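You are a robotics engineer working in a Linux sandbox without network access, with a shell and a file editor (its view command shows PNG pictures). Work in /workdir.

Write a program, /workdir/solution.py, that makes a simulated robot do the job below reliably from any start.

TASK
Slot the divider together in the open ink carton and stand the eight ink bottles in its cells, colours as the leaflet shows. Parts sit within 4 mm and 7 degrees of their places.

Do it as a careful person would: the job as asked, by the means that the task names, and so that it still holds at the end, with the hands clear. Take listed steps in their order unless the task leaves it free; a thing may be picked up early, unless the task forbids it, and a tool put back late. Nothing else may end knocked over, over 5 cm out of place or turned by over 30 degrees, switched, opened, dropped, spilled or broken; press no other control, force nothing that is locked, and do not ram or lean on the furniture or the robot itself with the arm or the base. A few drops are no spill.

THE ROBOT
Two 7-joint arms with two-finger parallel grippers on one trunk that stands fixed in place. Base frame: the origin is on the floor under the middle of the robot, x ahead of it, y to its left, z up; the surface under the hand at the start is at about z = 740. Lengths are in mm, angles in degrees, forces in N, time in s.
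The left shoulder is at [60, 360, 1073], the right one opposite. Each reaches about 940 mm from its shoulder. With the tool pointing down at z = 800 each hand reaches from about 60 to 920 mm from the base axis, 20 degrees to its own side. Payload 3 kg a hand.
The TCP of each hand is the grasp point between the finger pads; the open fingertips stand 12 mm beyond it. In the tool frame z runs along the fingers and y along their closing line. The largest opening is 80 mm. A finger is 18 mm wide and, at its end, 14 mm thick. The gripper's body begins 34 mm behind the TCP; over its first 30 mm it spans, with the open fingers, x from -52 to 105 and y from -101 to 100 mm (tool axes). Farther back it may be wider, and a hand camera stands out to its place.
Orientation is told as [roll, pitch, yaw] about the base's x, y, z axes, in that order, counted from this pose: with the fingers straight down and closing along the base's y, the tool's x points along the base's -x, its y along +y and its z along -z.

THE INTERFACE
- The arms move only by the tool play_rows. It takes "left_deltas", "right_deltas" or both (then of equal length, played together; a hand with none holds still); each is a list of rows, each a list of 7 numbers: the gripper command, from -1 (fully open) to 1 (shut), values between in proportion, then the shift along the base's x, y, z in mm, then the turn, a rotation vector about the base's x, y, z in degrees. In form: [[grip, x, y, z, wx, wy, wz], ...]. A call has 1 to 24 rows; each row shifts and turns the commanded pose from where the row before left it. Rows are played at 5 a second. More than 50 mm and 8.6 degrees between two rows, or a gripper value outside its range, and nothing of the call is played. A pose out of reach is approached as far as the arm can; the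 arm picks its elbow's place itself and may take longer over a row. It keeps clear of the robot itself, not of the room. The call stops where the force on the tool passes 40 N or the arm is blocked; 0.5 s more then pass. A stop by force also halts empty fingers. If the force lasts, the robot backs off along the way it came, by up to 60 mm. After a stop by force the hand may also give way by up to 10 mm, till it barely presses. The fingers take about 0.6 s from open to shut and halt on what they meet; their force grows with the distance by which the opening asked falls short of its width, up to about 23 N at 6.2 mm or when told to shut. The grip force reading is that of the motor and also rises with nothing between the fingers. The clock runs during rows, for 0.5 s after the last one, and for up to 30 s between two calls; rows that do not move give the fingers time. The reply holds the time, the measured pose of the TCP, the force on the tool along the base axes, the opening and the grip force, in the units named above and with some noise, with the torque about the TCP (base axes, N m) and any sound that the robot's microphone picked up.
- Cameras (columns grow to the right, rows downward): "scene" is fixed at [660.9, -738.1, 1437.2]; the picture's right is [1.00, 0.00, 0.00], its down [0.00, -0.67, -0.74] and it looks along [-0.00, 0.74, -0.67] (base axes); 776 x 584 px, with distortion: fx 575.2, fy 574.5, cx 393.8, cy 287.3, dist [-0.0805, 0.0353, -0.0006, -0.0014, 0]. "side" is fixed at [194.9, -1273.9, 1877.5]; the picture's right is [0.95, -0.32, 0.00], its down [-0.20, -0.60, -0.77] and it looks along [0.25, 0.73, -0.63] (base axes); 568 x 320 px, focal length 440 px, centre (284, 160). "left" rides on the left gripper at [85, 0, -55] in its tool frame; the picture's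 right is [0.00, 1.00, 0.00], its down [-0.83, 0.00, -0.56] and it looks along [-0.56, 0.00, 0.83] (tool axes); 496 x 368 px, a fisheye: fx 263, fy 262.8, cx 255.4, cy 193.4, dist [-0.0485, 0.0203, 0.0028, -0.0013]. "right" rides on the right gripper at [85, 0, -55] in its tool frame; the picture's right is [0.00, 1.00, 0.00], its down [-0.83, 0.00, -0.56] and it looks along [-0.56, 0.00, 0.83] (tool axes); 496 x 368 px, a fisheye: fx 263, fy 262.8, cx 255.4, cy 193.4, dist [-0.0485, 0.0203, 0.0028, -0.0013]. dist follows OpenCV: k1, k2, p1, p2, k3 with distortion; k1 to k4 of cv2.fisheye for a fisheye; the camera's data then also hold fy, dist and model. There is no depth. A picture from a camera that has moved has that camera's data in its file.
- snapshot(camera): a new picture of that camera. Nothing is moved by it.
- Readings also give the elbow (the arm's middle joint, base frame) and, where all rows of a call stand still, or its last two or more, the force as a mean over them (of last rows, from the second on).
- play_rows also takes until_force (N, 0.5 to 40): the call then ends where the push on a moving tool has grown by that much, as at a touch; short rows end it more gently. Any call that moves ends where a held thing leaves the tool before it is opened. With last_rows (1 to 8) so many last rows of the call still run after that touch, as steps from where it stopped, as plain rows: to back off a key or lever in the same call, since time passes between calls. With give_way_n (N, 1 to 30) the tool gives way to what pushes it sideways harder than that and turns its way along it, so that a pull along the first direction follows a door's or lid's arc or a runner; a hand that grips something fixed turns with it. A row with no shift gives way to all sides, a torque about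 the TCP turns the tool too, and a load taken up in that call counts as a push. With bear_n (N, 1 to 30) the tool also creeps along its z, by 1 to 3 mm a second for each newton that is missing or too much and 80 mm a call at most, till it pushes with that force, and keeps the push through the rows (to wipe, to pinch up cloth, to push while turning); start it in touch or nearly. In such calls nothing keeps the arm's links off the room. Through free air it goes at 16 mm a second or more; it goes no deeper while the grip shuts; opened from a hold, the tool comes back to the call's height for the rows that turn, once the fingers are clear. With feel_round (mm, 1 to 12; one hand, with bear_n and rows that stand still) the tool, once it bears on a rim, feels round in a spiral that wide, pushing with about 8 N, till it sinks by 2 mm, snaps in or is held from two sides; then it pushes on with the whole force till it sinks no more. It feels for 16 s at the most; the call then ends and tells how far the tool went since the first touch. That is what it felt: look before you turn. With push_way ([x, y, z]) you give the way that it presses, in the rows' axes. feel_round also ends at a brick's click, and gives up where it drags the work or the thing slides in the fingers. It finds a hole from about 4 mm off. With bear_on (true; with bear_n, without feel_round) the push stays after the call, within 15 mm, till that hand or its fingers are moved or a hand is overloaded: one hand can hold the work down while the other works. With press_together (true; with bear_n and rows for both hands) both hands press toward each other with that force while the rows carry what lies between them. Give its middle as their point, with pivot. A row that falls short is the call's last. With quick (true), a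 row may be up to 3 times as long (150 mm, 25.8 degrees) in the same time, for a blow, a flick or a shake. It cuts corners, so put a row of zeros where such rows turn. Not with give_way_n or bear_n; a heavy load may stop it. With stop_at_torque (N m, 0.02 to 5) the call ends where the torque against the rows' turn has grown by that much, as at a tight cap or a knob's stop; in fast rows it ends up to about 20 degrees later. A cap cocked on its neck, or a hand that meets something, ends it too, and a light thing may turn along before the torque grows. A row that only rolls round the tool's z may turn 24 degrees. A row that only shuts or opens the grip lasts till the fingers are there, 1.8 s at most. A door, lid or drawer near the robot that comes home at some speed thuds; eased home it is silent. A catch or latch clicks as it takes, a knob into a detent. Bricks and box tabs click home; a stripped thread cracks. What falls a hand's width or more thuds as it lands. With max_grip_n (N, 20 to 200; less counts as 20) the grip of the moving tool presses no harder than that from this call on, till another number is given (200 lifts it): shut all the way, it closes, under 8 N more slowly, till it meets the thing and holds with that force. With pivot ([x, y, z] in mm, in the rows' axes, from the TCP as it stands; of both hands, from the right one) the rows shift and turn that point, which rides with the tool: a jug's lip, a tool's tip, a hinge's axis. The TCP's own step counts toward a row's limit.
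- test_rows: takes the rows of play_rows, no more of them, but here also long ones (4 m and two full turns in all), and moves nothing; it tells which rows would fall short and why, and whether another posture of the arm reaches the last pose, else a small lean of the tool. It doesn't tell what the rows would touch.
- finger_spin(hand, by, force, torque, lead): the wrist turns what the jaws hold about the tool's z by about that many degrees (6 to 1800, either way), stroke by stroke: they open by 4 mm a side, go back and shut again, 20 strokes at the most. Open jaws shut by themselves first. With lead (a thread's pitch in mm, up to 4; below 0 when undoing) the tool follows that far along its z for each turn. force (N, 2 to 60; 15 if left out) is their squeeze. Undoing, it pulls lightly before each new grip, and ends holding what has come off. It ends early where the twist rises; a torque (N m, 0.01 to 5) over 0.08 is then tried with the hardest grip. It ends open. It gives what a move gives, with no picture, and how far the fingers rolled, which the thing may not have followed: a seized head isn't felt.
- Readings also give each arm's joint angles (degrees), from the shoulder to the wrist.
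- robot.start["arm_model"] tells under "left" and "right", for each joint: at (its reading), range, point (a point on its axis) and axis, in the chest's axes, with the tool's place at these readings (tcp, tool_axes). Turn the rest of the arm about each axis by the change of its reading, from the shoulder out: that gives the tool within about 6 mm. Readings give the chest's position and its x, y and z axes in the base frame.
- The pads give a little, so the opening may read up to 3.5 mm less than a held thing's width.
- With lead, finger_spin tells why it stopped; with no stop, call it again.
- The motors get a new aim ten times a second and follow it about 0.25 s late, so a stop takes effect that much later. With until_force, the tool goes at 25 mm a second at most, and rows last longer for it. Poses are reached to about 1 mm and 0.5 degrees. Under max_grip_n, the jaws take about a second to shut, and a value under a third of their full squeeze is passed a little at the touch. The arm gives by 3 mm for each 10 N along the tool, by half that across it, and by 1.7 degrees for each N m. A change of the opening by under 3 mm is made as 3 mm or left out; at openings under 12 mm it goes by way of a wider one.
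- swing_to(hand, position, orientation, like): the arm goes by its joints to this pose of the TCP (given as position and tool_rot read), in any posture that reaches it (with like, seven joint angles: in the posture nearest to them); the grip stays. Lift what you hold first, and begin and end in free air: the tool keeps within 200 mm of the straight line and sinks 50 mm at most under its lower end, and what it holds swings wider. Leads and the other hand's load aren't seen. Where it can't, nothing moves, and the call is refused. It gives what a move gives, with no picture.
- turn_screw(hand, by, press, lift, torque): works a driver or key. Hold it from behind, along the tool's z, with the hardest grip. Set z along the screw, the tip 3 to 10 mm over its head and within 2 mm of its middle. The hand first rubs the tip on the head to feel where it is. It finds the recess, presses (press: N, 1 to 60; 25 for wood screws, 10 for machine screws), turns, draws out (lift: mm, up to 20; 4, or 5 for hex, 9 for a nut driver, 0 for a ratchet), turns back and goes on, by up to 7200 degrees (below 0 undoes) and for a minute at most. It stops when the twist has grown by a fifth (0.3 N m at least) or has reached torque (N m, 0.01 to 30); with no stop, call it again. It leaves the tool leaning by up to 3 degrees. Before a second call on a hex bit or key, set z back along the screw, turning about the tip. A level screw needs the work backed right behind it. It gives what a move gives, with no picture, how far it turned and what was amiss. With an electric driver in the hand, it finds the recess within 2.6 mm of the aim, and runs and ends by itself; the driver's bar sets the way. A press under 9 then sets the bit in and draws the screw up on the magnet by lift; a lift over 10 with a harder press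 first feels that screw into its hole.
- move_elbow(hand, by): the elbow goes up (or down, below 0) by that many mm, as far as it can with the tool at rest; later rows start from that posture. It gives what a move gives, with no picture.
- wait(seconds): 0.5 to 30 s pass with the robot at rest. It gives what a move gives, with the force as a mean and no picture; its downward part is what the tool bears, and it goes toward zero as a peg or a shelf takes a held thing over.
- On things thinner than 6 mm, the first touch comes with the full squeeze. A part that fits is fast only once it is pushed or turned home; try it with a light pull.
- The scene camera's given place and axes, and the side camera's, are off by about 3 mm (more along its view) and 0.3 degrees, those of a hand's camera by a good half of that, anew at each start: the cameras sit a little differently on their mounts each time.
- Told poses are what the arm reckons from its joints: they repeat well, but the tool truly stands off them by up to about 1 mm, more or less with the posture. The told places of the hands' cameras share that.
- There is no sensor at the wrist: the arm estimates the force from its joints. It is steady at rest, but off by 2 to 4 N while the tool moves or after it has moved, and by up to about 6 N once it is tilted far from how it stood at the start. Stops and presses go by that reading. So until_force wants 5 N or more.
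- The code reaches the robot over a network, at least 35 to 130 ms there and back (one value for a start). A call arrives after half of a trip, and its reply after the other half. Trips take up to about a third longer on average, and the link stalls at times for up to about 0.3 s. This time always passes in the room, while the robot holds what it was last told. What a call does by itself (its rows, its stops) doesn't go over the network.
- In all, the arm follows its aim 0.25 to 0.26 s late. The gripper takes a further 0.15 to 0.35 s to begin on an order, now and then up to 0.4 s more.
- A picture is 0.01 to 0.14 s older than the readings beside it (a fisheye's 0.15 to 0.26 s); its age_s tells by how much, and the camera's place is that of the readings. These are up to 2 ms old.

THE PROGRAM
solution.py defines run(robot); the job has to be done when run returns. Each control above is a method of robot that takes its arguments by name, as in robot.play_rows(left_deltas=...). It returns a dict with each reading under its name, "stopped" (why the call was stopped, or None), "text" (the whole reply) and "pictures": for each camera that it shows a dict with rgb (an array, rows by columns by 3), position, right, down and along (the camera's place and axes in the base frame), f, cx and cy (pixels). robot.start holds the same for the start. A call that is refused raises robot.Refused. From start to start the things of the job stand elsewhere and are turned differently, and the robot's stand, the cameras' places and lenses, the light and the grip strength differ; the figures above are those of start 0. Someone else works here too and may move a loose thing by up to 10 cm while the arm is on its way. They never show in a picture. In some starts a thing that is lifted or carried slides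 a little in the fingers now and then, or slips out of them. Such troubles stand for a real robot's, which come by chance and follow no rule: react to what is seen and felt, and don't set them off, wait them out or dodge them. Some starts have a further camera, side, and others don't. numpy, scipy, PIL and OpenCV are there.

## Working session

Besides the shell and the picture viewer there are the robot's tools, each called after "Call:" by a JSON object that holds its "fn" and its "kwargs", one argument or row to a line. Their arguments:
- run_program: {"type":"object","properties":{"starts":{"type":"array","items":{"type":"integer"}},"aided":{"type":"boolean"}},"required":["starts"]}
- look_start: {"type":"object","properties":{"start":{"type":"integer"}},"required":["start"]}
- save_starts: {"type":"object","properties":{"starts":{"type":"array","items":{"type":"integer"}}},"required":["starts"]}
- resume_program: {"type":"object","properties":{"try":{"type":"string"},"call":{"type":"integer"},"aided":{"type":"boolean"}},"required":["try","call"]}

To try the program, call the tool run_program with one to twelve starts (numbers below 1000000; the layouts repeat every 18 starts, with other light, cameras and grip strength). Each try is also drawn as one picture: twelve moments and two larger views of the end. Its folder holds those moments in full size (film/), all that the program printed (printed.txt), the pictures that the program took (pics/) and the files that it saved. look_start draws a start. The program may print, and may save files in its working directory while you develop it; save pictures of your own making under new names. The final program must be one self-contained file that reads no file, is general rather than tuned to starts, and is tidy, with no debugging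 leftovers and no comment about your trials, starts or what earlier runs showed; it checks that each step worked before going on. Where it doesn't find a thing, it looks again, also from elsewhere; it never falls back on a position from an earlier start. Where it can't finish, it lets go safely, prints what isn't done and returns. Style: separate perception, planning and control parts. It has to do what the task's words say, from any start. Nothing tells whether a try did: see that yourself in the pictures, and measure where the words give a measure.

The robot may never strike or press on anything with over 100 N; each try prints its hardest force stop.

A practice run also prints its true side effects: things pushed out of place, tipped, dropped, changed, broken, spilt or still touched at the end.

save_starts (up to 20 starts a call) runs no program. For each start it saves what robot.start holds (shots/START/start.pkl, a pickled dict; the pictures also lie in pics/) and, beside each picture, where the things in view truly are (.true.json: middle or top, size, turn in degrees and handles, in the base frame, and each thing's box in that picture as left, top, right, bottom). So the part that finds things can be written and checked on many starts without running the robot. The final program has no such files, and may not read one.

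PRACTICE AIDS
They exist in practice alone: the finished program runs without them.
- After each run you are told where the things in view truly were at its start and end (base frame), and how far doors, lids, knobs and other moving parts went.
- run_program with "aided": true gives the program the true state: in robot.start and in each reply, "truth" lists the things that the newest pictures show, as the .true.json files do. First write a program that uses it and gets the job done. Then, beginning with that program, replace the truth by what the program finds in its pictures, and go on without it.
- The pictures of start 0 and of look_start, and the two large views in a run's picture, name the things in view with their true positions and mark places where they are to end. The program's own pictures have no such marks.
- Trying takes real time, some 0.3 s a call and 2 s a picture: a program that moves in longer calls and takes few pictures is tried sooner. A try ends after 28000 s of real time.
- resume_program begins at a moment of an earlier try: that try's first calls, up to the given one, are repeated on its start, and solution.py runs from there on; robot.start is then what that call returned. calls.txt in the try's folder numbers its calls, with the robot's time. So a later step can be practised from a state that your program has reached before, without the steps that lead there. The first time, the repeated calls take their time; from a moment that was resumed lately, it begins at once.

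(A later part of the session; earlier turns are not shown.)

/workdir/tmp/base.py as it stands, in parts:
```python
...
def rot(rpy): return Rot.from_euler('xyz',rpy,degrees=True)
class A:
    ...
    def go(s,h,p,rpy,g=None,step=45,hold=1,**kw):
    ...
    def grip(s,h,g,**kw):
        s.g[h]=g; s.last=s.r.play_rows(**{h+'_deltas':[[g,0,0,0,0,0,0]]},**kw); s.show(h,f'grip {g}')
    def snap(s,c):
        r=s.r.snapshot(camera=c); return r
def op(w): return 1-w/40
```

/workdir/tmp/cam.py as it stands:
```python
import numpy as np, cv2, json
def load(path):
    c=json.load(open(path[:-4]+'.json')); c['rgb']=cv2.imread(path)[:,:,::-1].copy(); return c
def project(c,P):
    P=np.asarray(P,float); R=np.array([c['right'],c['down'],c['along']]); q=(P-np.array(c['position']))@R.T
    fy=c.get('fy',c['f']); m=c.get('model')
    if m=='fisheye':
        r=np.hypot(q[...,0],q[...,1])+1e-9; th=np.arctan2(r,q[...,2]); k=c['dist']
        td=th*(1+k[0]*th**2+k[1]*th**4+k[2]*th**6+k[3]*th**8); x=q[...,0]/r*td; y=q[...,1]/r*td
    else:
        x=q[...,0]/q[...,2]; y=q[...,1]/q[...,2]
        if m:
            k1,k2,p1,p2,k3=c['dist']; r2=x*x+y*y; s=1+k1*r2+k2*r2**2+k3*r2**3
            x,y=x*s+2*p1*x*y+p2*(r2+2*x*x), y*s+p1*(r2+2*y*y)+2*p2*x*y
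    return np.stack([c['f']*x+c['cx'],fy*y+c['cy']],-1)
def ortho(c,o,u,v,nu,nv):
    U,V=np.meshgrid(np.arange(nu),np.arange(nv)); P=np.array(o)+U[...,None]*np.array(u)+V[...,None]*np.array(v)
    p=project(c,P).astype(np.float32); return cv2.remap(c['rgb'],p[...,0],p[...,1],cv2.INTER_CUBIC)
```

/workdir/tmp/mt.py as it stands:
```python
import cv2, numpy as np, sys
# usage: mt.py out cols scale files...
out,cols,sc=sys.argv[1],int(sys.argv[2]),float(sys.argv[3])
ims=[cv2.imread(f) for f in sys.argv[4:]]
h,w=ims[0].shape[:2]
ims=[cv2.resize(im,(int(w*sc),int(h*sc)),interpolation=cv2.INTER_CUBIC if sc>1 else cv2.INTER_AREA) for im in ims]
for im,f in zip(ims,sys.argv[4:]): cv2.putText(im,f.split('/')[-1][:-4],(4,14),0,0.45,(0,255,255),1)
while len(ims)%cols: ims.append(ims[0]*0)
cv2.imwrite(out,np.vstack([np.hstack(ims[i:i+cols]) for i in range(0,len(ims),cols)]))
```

View /workdir/tmp/a.png

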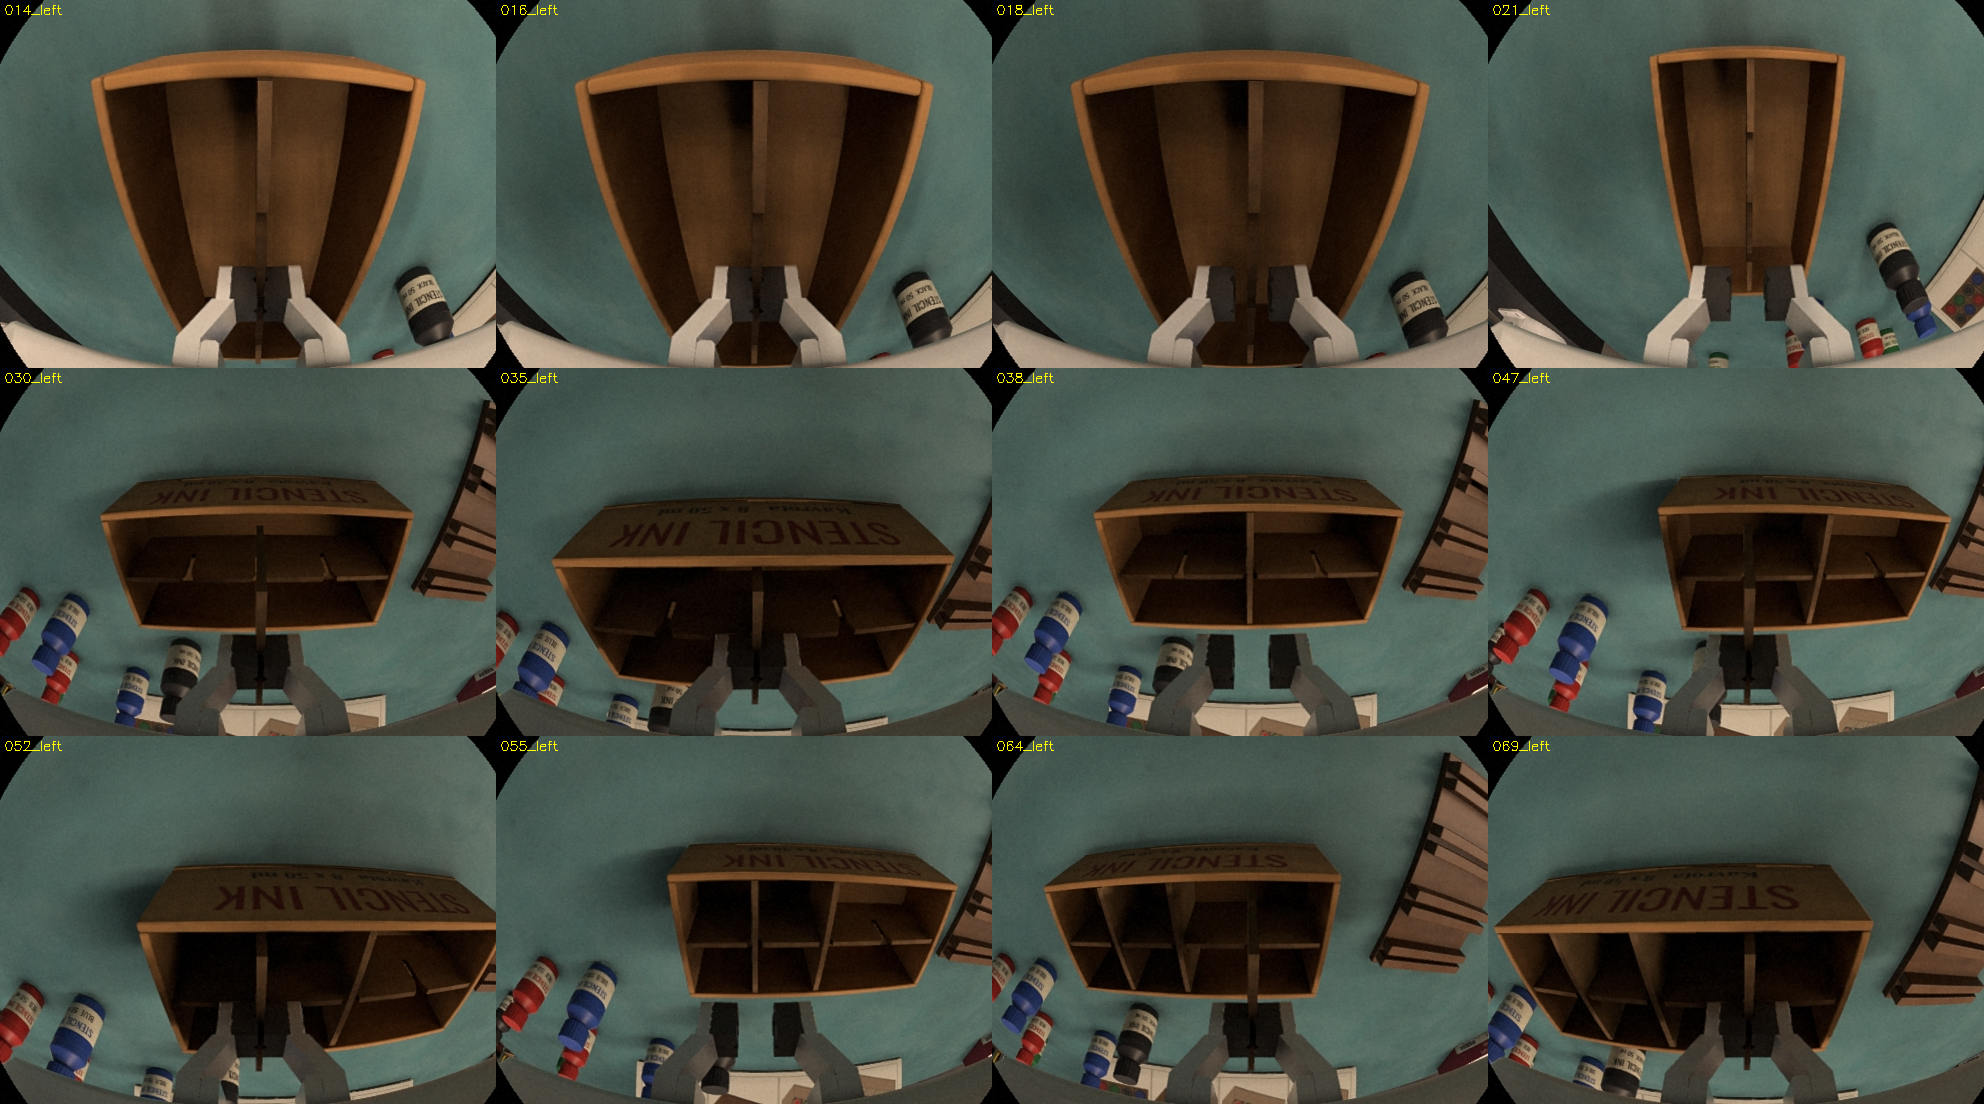

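```bash
cd /workdir; cat tmp/base.py - > solution.py <<'E'
def run(robot):
    a=A(robot); a.g['left']=op(14)
    C=np.array([612,-4.]); y=np.radians(-97); u=np.array([np.cos(y),np.sin(y)]); v=np.array([-u[1],u[0]])
    a.go('left',[600,200,960],[0,0,0],g=op(40))
    a.go('right',[600,-150,1000],[0,0,90])
    a.go('right',[600,-20,1020],[0,-55,90]); a.snap('right')
    a.go('left',[600,200,960],[0,0,-90]); a.snap('right')
    a.go('right',[600,-150,1000],[0,0,90])
    a.go('left',[500,400,1000],[0,0,0])
    a.go('right',[420,-361,850],[0,0,0])
    a.go('right',[470,-361,830],[0,-30,0]); a.snap('right')
    a.go('right',[470,-361,900],[0,0,0])
    for B,(i,j) in [((516,-361),(20,20)),((649,-283),(-20,20)),((664,-203),(20,-20)),((733,-95),(-20,-20))]:
        a.go('right',[*B,890],[0,0,0],g=op(45))
        a.go('right',[*B,860],[0,0,0]); a.snap('right')
        a.go('right',[*B,818],[0,0,0],step=15); a.snap('right')
        a.grip('right',1); a.snap('right')
        a.go('right',[*B,930],[0,0,0],step=25)
        P=C+i*u+j*v
        a.go('right',[*P,930],[0,0,38]); a.snap('right')
        a.go('right',[*P,880],[0,0,38],step=20); a.snap('right')
        a.go('right',[*P,826],[0,0,38],step=5,until_force=10)
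        a.go('right',[*P,815],[0,0,38],step=2,until_force=6)
        a.grip('right',op(34))
        a.go('right',[*P,890],[0,0,38],step=20); a.snap('right')
E
```

```text
(no output)
```

Call:
{"fn": "resume_program", "kwargs": {
  "try": "004_start17",
  "call": 59
}}

```text
start 17: the program ran to its end; ended at 185 s after 80 calls; force stops 0; side effects: none; picture: runs/005_start17/film.png
truly, at the start (base frame, mm): open ink carton middle [613.0, -4.0, 767.0], turned -98.0 degrees; long divider strip middle [687.0, 191.0, 772.0], turned -108.0 degrees; short divider strip middle [544.0, 236.0, 772.0], turned -108.0 degrees; short divider strip middle [591.0, 221.0, 772.0], turned -108.0 degrees; short divider strip middle [639.0, 206.0, 772.0], turned -108.0 degrees; black stencil ink bottle middle [705.0, -422.0, 783.0], turned -1.0 degrees; black stencil ink bottle middle [733.0, -95.0, 783.0], turned 120.0 degrees; blue stencil ink bottle middle [664.0, -203.0, 783.0], turned 156.0 degrees; blue stencil ink bottle middle [790.0, -185.0, 783.0], turned 170.0 degrees; red stencil ink bottle middle [649.0, -283.0, 783.0], turned -55.0 degrees; red stencil ink bottle middle [759.0, -294.0, 783.0], turned 151.0 degrees; green stencil ink bottle middle [516.0, -361.0, 783.0], turned 127.0 degrees; green stencil ink bottle middle [815.0, -363.0, 783.0], turned -112.0 degrees; strip rack middle [615.0, 214.0, 751.0], turned -108.0 degrees
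truly, at the end (base frame, mm): open ink carton middle [612.0, -4.0, 767.0], turned -97.0 degrees; long divider strip middle [612.0, -4.0, 768.0], turned -97.0 degrees; short divider strip middle [617.0, 35.0, 768.0], turned -7.0 degrees; short divider strip middle [607.0, -44.0, 768.0], turned -7.0 degrees; short divider strip middle [612.0, -4.0, 768.0], turned -8.0 degrees; black stencil ink bottle middle [705.0, -422.0, 783.0], turned -1.0 degrees; black stencil ink bottle middle [594.0, 19.0, 787.0], turned 158.0 degrees; blue stencil ink bottle middle [589.0, -21.0, 787.0], turned -166.0 degrees; blue stencil ink bottle middle [790.0, -185.0, 783.0], turned 170.0 degrees; red stencil ink bottle middle [634.0, 13.0, 787.0], turned -18.0 degrees; red stencil ink bottle middle [759.0, -294.0, 783.0], turned 151.0 degrees; green stencil ink bottle middle [630.0, -26.0, 787.0], turned 165.0 degrees; green stencil ink bottle middle [815.0, -363.0, 783.0], turned -112.0 degrees; strip rack middle [615.0, 214.0, 751.0], turned -108.0 degrees; ink pack leaflet middle [974.0, -62.0, 873.0], turned -101.0 degrees
-3.1] o 34.0 0.1 None 165.1
[589.7, -21.4, 890.0] [0, 0, 38] -> right [589.7, -21.6, 890.2] [-0.1, 0.0, 38.0] F [1.7, 1.4, -3.7] o 34.0 0.0 None 166.7
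[733, -95, 890] [0, 0, 0] -> right [733.3, -95.5, 889.8] [-0.2, 0.1, -0.1] F [2.1, 1.2, -2.7] o 45.0 0.0 None 168.6
[733, -95, 860] [0, 0, 0] -> right [733.4, -95.1, 859.8] [-0.2, 0.1, 0.0] F [1.9, -1.0, -4.3] o 45.0 0.0 None 169.6
[733, -95, 818] [0, 0, 0] -> right [733.2, -95.2, 818.0] [-0.2, 0.1, 0.0] F [-0.2, 1.1, -1.9] o 45.0 0.1 None 171.0
grip 1 right [733.2, -95.2, 818.0] [-0.2, 0.1, 0.0] F [-0.1, 1.1, -1.9] o 23.8 32.6 None 172.5
[733, -95, 930] [0, 0, 0] -> right [733.1, -94.8, 930.0] [-0.2, 0.1, 0.0] F [0.3, 2.0, -4.1] o 23.8 32.0 None 174.3
[594.6, 18.3, 930.0] [0, 0, 38] -> right [594.2, 18.8, 930.0] [-0.2, 0.1, 37.8] F [0.0, -0.9, -4.0] o 23.8 31.9 None 176.1
[594.6, 18.3, 880.0] [0, 0, 38] -> right [594.7, 18.4, 880.0] [-0.2, 0.1, 37.8] F [1.5, 0.9, -5.5] o 23.8 31.7 None 177.6
[594.6, 18.3, 826.0] [0, 0, 38] -> right [594.4, 18.2, 825.9] [-0.2, 0.1, 37.8] F [1.8, 2.3, -4.0] o 23.8 32.2 None 180.7
time: 182.3
left_position: [500.9, 400.5, 999.4]
left_tool_rot: [0.3, 0.2, -0.1]
left_wrist_force: [-0.4, 0.0, -1.0]
left_ft_torque: [-0.14, -0.07, 0.01]
left_opening: 40.0
left_grasp_force: 0.1
left_joint angles: [-3.1, -12.4, -2.0, 143.9, -1.0, 48.6, -4.6]
left_elbow: [73.0, 364.1, 1399.0]
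right_position: [594.8, 18.8, 822.0]
right_tool_rot: [-0.2, 0.1, 37.8]
right_wrist_force: [0.0, 0.6, -3.0]
right_ft_torque: [-0.08, -0.07, 0.22]
right_opening: 23.8
right_grasp_force: 32.2
right_joint angles: [25.3, 38.4, 10.9, 102.3, -10.7, 40.3, 4.3]
right_elbow: [287.9, -235.0, 1270.1]
right joints allow a turn about the tool's z of: [150.0, -240.0]
chest position: [-0.1, -0.2, 1073.0]
chest axes: [[1.0, 0.0, 0.0], [0.0, 1.0, 0.0], [0.0, 0.0, 1.0]]
stopped in row 5 (right hand): the force on the tool changed by as much as was asked; the commanded pose now lies on the row's line, as far along as the tool got
[594.6, 18.3, 815.0] [0, 0, 38] -> right [594.8, 18.8, 822.0] [-0.2, 0.1, 37.8] F [0.0, 0.6, -3.0] o 23.8 32.2 stopped in row 5 (right hand): the force on the tool changed by as much as was asked; the commanded pose now lies on the row's line, as far along as the tool got 182.3
grip 0.15000000000000002 right [594.7, 18.8, 822.0] [-0.2, 0.1, 37.8] F [0.2, 0.4, -3.0] o 33.8 0.0 None 183.7
[594.6, 18.3, 890.0] [0, 0, 38] -> right [594.5, 18.3, 890.0] [-0.2, -0.1, 38.2] F [1.1, 0.9, -1.3] o 33.8 0.1 None 185.2
```

```bash
cd /workdir; ls runs/005_start17/pics/*.png | xargs -n1 basename | tr '\n' ' '; python3 tmp/mt.py tmp/a.png 4 1 $(ls runs/005_start17/pics/*.png | tail -27 | sed -n '1,9p;25,27p')
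```

```text
073_left.png 079_right.png 081_right.png 088_right.png 092_right.png 095_right.png 097_right.png 101_right.png 103_right.png 109_right.png 112_right.png 114_right.png 117_right.png 120_right.png 122_right.png 128_right.png 131_right.png 134_right.png 136_right.png 139_right.png 142_right.png 147_right.png 151_right.png 153_right.png 155_right.png 158_right.png 161_right.png 166_right.png 
```

View /workdir/tmp/a.png

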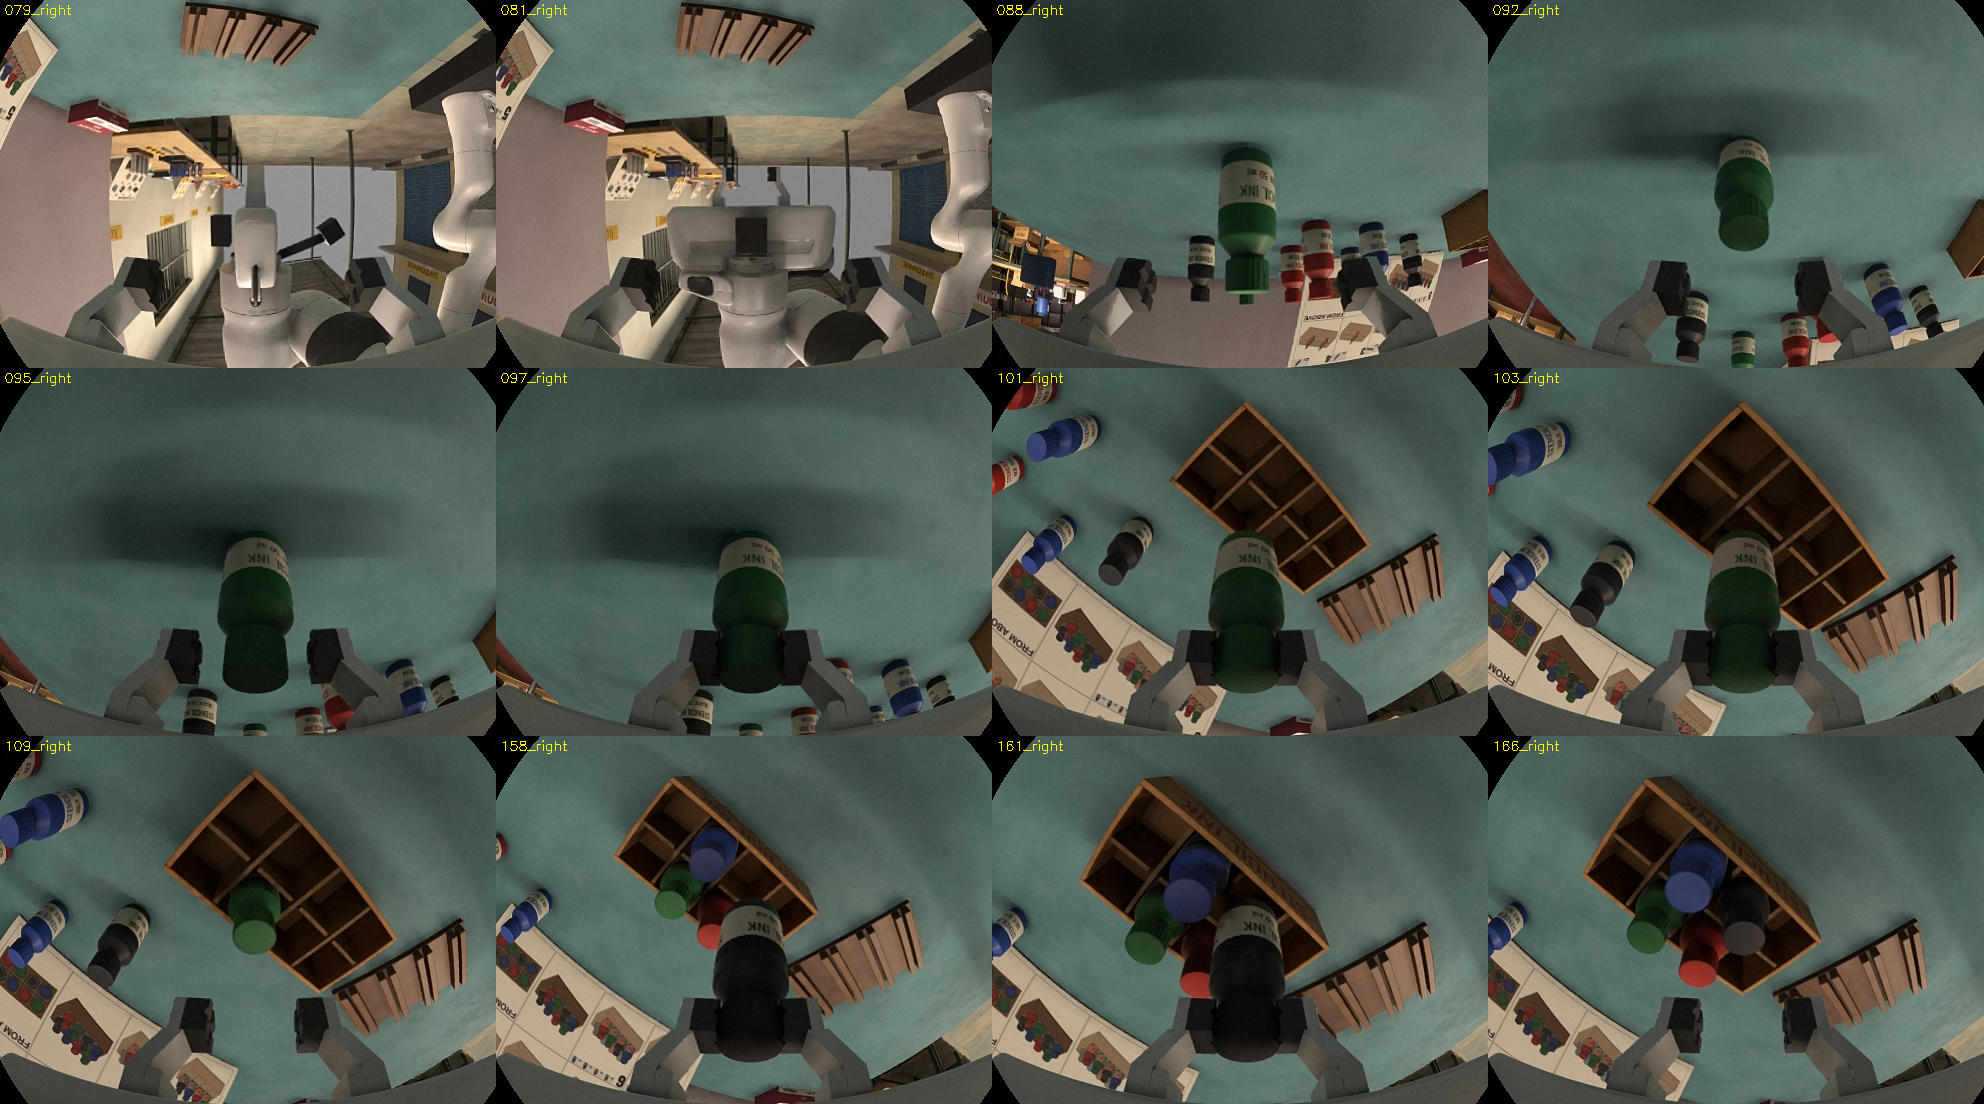

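```bash
cd /workdir; cat > tmp/l.py <<'E'
import sys; sys.path.insert(0,'tmp')
from cam import *
def grid(im,s,step=10,g=1.5):
    im=np.clip(im.astype(float)*g,0,255).astype(np.uint8)
    for i in range(0,im.shape[1],int(s*step)): im[:6,i]=(255,255,0); im[::10,i]=(255,255,0)
    for i in range(0,im.shape[0],int(s*step)): im[i,:6]=(255,255,0); im[i,::10]=(255,255,0)
    return im
s=6
c=load('runs/005_start17/pics/088_right.png'); print(c['position'])
a=grid(ortho(c,[516,-361+30,840],[0,-1/s,0],[0,0,-1/s],60*s,110*s),s,g=2)
s=3
c=load('runs/005_start17/pics/079_right.png'); print(c['position'])
b=grid(ortho(c,[600-120,200,960+190],[1/s,0,0],[0,0,-1/s],220*s,220*s),s,20,1.2)
c=load('runs/005_start17/pics/081_right.png')
d=grid(ortho(c,[600-120,200,960+190],[1/s,0,0],[0,0,-1/s],240*s,220*s),s,20,1.2)
cv2.imwrite('tmp/a.png',np.hstack([a,b,d])[:,:,::-1])
E
python3 tmp/l.py
```

```text
[368.1, -359.3, 836.4]
[599.2, -112.6, 983.5]
```

View /workdir/tmp/a.png

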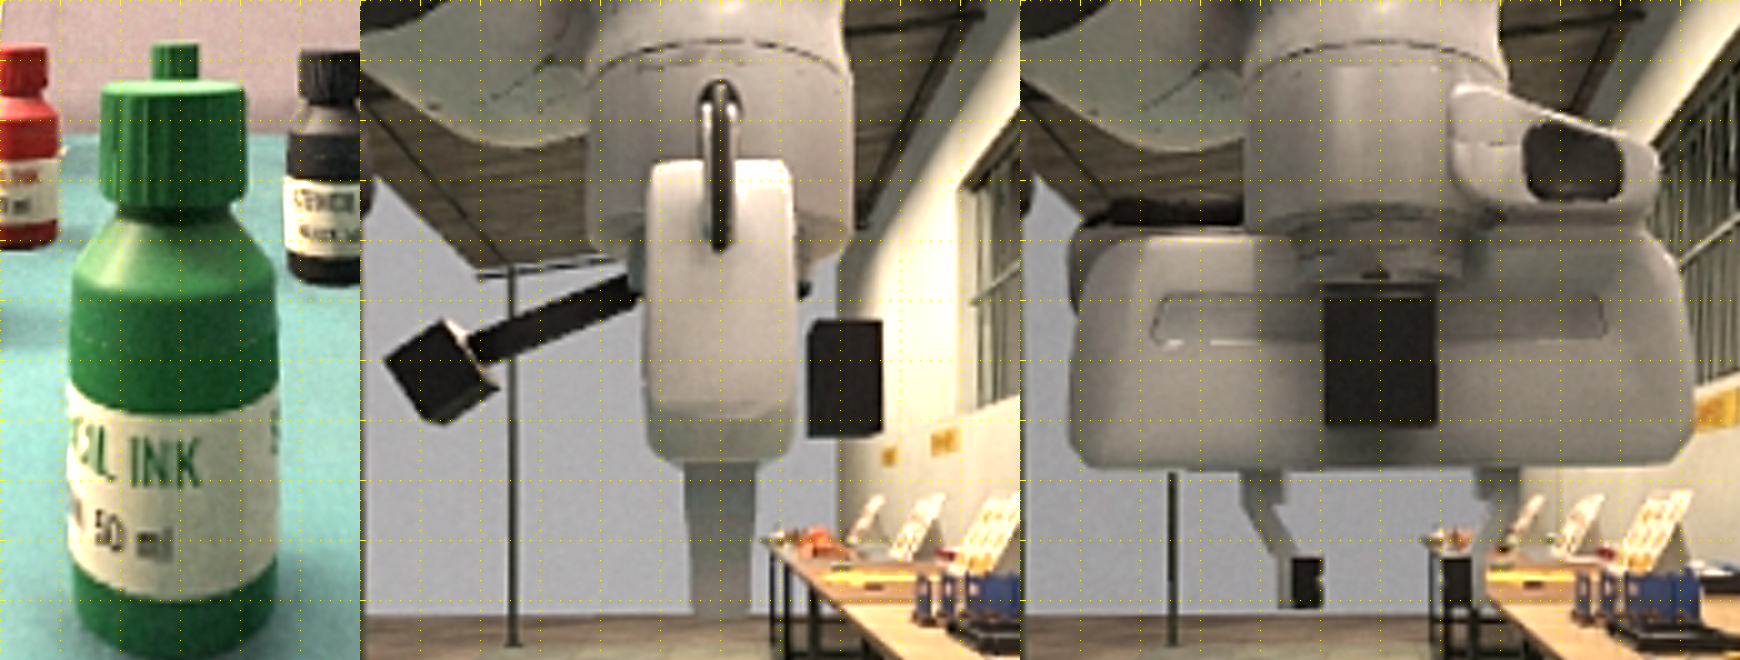

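```bash
cd /workdir
cat tmp/base.py - > solution.py <<'E'
def run(robot):
    a=A(robot)
    def t(h,wps):
        p0,r0=a.cmd[h]; rows=[]
        for p,rpy in wps:
            r=rot(rpy); rows.append([-1,*map(float,np.array(p)-p0),*map(float,(r*r0.inv()).as_rotvec(degrees=True))]); p0=np.array(p); r0=r
        r=robot.test_rows(**{h+'_deltas':rows}); print(h,wps[-1],{k:v for k,v in r.items() if k not in('text',)}); return r
    for x in [840,850,860,870]: r=t('right',[([700,-360,900],[0,0,0]),([x,-360,900],[0,0,0]),([x,-360,818],[0,0,0])])
    print(r['text'])
    for x in [360,330,300]: t('right',[([x,-360,920],[0,0,0]),([x,-360,818],[0,0,0])])
    for y in [-100,-120,-140]: t('right',[([600,-360,900],[0,0,y/2]),([600,-360,900],[0,0,y])])
    for y in [190,210,230]: t('right',[([600,-360,900],[0,0,y/2]),([600,-360,900],[0,0,y])])
    for x in [900,930,950]: t('right',[([700,-360,900],[0,0,90]),([700,-360,900],[0,25,180]),([x,-360,818],[0,25,180])])
    for x in [790,805,815]: t('left',[([700,0,900],[0,0,-90]),([700,0,900],[0,-30,-90]),([x,0,806],[0,-30,-90])])
    for x in [790,805,815]: t('left',[([700,0,900],[0,0,-90]),([700,0,900],[0,30,-270]),([x,0,806],[0,30,-270])])
    for x in [790,805,815]: t('left',[([700,0,900],[0,0,90]),([700,0,900],[0,30,90]),([x,0,806],[0,30,90])])
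    a.go('right',[700,-360,950],[0,0,0])
    for x in [820,840,850,855,860,865]:
        a.go('right',[x,-360,900],[0,0,0]); print(a.last['right_joint angles'])
    a.go('right',[600,-360,1000],[0,0,0])
E
```

```text
(no output)
```

Call:
{"fn": "run_program", "kwargs": {
  "starts": [2]
}}

```text
start 2: the program ran to its end; ended at 12 s after 33 calls; force stops 0; side effects: none; picture: runs/006_start2/film.png
truly, at the start (base frame, mm): open ink carton middle [569.0, 203.0, 767.0], turned -133.0 degrees; long divider strip middle [753.0, 369.0, 772.0], turned -106.0 degrees; short divider strip middle [610.0, 412.0, 772.0], turned -106.0 degrees; short divider strip middle [658.0, 398.0, 772.0], turned -106.0 degrees; short divider strip middle [705.0, 383.0, 772.0], turned -106.0 degrees; black stencil ink bottle middle [812.0, -256.0, 783.0], turned -149.0 degrees; black stencil ink bottle middle [682.0, -180.0, 783.0], turned 154.0 degrees; blue stencil ink bottle middle [593.0, 39.0, 783.0], turned 63.0 degrees; blue stencil ink bottle middle [710.0, 19.0, 783.0], turned -139.0 degrees; red stencil ink bottle middle [654.0, -94.0, 783.0], turned -176.0 degrees; red stencil ink bottle middle [707.0, 187.0, 783.0], turned -83.0 degrees; green stencil ink bottle middle [571.0, -291.0, 783.0], turned -67.0 degrees; green stencil ink bottle middle [723.0, -244.0, 783.0], turned 103.0 degrees; strip rack middle [682.0, 390.0, 751.0], turned -106.0 degrees; ink pack leaflet middle [921.0, 83.0, 873.0], turned -86.0 degrees
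truly, at the end (base frame, mm): open ink carton middle [569.0, 203.0, 767.0], turned -133.0 degrees; long divider strip middle [753.0, 369.0, 772.0], turned -106.0 degrees; short divider strip middle [610.0, 412.0, 772.0], turned -106.0 degrees; short divider strip middle [658.0, 398.0, 772.0], turned -106.0 degrees; short divider strip middle [705.0, 383.0, 772.0], turned -106.0 degrees; black stencil ink bottle middle [812.0, -256.0, 783.0], turned -149.0 degrees; black stencil ink bottle middle [682.0, -180.0, 783.0], turned 154.0 degrees; blue stencil ink bottle middle [593.0, 39.0, 783.0], turned 63.0 degrees; blue stencil ink bottle middle [710.0, 19.0, 783.0], turned -139.0 degrees; red stencil ink bottle middle [654.0, -94.0, 783.0], turned -176.0 degrees; red stencil ink bottle middle [707.0, 187.0, 783.0], turned -83.0 degrees; green stencil ink bottle middle [571.0, -291.0, 783.0], turned -67.0 degrees; green stencil ink bottle middle [723.0, -244.0, 783.0], turned 103.0 degrees; strip rack middle [682.0, 390.0, 751.0], turned -106.0 degrees
}
left ([790, 0, 806], [0, -30, -90]) {'stopped': None, 'every row is in reach': '', 'pictures': {}}
left ([805, 0, 806], [0, -30, -90]) {'stopped': None, 'every row is in reach': '', 'pictures': {}}
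left ([815, 0, 806], [0, -30, -90]) {'stopped': None, 'every row is in reach': '', 'pictures': {}}
left ([790, 0, 806], [0, 30, -270]) {'stopped': None, 'left hand would fall short': 'row 2, 3 (row 2: joint 2, 7 at its end (1 is at the shoulder); short by 1.0 mm and 6.0 degrees; another posture of the arm reaches the last pose)', 'pictures': {}}
left ([805, 0, 806], [0, 30, -270]) {'stopped': None, 'left hand would fall short': 'row 2, 3 (row 2: joint 2, 7 at its end (1 is at the shoulder); short by 1.0 mm and 6.0 degrees; another posture of the arm reaches the last pose)', 'pictures': {}}
left ([815, 0, 806], [0, 30, -270]) {'stopped': None, 'left hand would fall short': 'row 2, 3 (row 2: joint 2, 7 at its end (1 is at the shoulder); short by 1.0 mm and 6.0 degrees; another posture of the arm reaches the last pose)', 'pictures': {}}
left ([790, 0, 806], [0, 30, 90]) {'stopped': None, 'every row is in reach': '', 'pictures': {}}
left ([805, 0, 806], [0, 30, 90]) {'stopped': None, 'every row is in reach': '', 'pictures': {}}
left ([815, 0, 806], [0, 30, 90]) {'stopped': None, 'every row is in reach': '', 'pictures': {}}
[700, -360, 950] [0, 0, 0] -> right [700.4, -360.2, 949.6] [0.1, 0.0, 0.0] F [-0.2, 0.0, 1.8] o 80.0 0.0 None 2.9
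[820, -360, 900] [0, 0, 0] -> right [820.0, -360.0, 899.5] [0.0, 0.1, 0.0] F [-1.2, 0.1, 1.6] o 80.0 0.1 None 4.3
[0.8, 49.8, -1.2, 68.2, 1.0, 62.1, -0.5]
[840, -360, 900] [0, 0, 0] -> right [840.2, -360.2, 899.5] [0.0, 0.0, 0.0] F [-0.8, 0.2, 0.7] o 80.0 0.0 None 5.2
[0.6, 55.6, -1.1, 57.9, 1.0, 66.6, -0.4]
[850, -360, 900] [0, 0, 0] -> right [849.7, -359.8, 899.2] [0.0, 0.0, 0.0] F [-0.3, 0.1, 1.0] o 80.0 0.0 None 6.2
[0.6, 59.0, -1.1, 51.7, 1.0, 69.3, -0.3]
[855, -360, 900] [0, 0, 0] -> right [854.3, -360.3, 899.6] [0.0, 0.0, 0.0] F [-1.2, -0.2, 0.5] o 80.0 0.1 None 7.2
[0.5, 61.1, -1.1, 47.9, 1.0, 71.0, -0.4]
[860, -360, 900] [0, 0, 0] -> right [859.9, -359.2, 899.9] [0.0, 0.0, 0.0] F [-1.0, -1.6, 0.4] o 80.0 0.0 None 8.1
[0.5, 64.0, -1.1, 42.5, 1.0, 73.4, -0.3]
[865, -360, 900] [0, 0, 0] -> right [864.9, -360.0, 899.4] [0.0, 0.0, 0.0] F [-1.5, 0.6, 0.2] o 80.0 0.1 None 9.1
[0.4, 68.7, -1.0, 34.1, 1.0, 77.2, -0.3]
[600, -360, 1000] [0, 0, 0] -> right [599.5, -360.3, 999.1] [0.0, 0.0, 0.0] F [0.4, -1.0, -0.3] o 80.0 0.0 None 11.7
```

```bash
cd /workdir; cut -c1-420 runs/006_start2/printed.txt | head -32
```

```text
right ([840, -360, 818], [0, 0, 0]) {'stopped': None, 'every row is in reach': '', 'pictures': {}}
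right ([850, -360, 818], [0, 0, 0]) {'stopped': None, 'every row is in reach': '', 'pictures': {}}
right ([860, -360, 818], [0, 0, 0]) {'stopped': None, 'every row is in reach': '', 'pictures': {}}
right ([870, -360, 818], [0, 0, 0]) {'stopped': None, 'right hand would fall short': 'row 2, 3 (row 2: the arm is stretched; short by 3.0 mm and 0.0 degrees; no clear posture reaches the last pose from here; it does with the tool turned by [21.0, -21.0, 0.0] degrees about the base axes)', 'pictures': {}}
right hand would fall short: row 2, 3 (row 2: the arm is stretched; short by 3.0 mm and 0.0 degrees; no clear posture reaches the last pose from here; it does with the tool turned by [21.0, -21.0, 0.0] degrees about the base axes)
right ([360, -360, 818], [0, 0, 0]) {'stopped': None, 'every row is in reach': '', 'pictures': {}}
right ([330, -360, 818], [0, 0, 0]) {'stopped': None, 'every row is in reach': '', 'pictures': {}}
right ([300, -360, 818], [0, 0, 0]) {'stopped': None, 'right hand would fall short': 'row 1, 2 (row 1: joint 2, 4 at its end (1 is at the shoulder); short by 11.0 mm and 0.0 degrees; another posture of the arm reaches the last pose)', 'pictures': {}}
right ([600, -360, 900], [0, 0, -100]) {'stopped': None, 'every row is in reach': '', 'pictures': {}}
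right ([600, -360, 900], [0, 0, -120]) {'stopped': None, 'every row is in reach': '', 'pictures': {}}
right ([600, -360, 900], [0, 0, -140]) {'stopped': None, 'every row is in reach': '', 'pictures': {}}
right ([600, -360, 900], [0, 0, 190]) {'stopped': None, 'every row is in reach': '', 'pictures': {}}
right ([600, -360, 900], [0, 0, 210]) {'stopped': None, 'every row is in reach': '', 'pictures': {}}
right ([600, -360, 900], [0, 0, 230]) {'stopped': None, 'every row is in reach': '', 'pictures': {}}
right ([900, -360, 818], [0, 25, 180]) {'stopped': None, 'every row is in reach': '', 'pictures': {}}
right ([930, -360, 818], [0, 25, 180]) {'stopped': None, 'every row is in reach': '', 'pictures': {}}
right ([950, -360, 818], [0, 25, 180]) {'stopped': None, 'right hand would fall short': 'row 3 (row 3: the arm is stretched; short by 11.0 mm and 0.0 degrees; no clear posture reaches the last pose from here)', 'pictures': {}}
left ([790, 0, 806], [0, -30, -90]) {'stopped': None, 'every row is in reach': '', 'pictures': {}}
left ([805, 0, 806], [0, -30, -90]) {'stopped': None, 'every row is in reach': '', 'pictures': {}}
left ([815, 0, 806], [0, -30, -90]) {'stopped': None, 'every row is in reach': '', 'pictures': {}}
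left ([790, 0, 806], [0, 30, -270]) {'stopped': None, 'left hand would fall short': 'row 2, 3 (row 2: joint 2, 7 at its end (1 is at the shoulder); short by 1.0 mm and 6.0 degrees; another posture of the arm reaches the last pose)', 'pictures': {}}
left ([805, 0, 806], [0, 30, -270]) {'stopped': None, 'left hand would fall short': 'row 2, 3 (row 2: joint 2, 7 at its end (1 is at the shoulder); short by 1.0 mm and 6.0 degrees; another posture of the arm reaches the last pose)', 'pictures': {}}
left ([815, 0, 806], [0, 30, -270]) {'stopped': None, 'left hand would fall short': 'row 2, 3 (row 2: joint 2, 7 at its end (1 is at the shoulder); short by 1.0 mm and 6.0 degrees; another posture of the arm reaches the last pose)', 'pictures': {}}
left ([790, 0, 806], [0, 30, 90]) {'stopped': None, 'every row is in reach': '', 'pictures': {}}
left ([805, 0, 806], [0, 30, 90]) {'stopped': None, 'every row is in reach': '', 'pictures': {}}
left ([815, 0, 806], [0, 30, 90]) {'stopped': None, 'every row is in reach': '', 'pictures': {}}
[700, -360, 950] [0, 0, 0] -> right [700.4, -360.2, 949.6] [0.1, 0.0, 0.0] F [-0.2, 0.0, 1.8] o 80.0 0.0 None 2.9
[820, -360, 900] [0, 0, 0] -> right [820.0, -360.0, 899.5] [0.0, 0.1, 0.0] F [-1.2, 0.1, 1.6] o 80.0 0.1 None 4.3
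[0.8, 49.8, -1.2, 68.2, 1.0, 62.1, -0.5]
[840, -360, 900] [0, 0, 0] -> right [840.2, -360.2, 899.5] [0.0, 0.0, 0.0] F [-0.8, 0.2, 0.7] o 80.0 0.0 None 5.2
[0.6, 55.6, -1.1, 57.9, 1.0, 66.6, -0.4]
[850, -360, 900] [0, 0, 0] -> right [849.7, -359.8, 899.2] [0.0, 0.0, 0.0] F [-0.3, 0.1, 1.0] o 80.0 0.0 None 6.2
```

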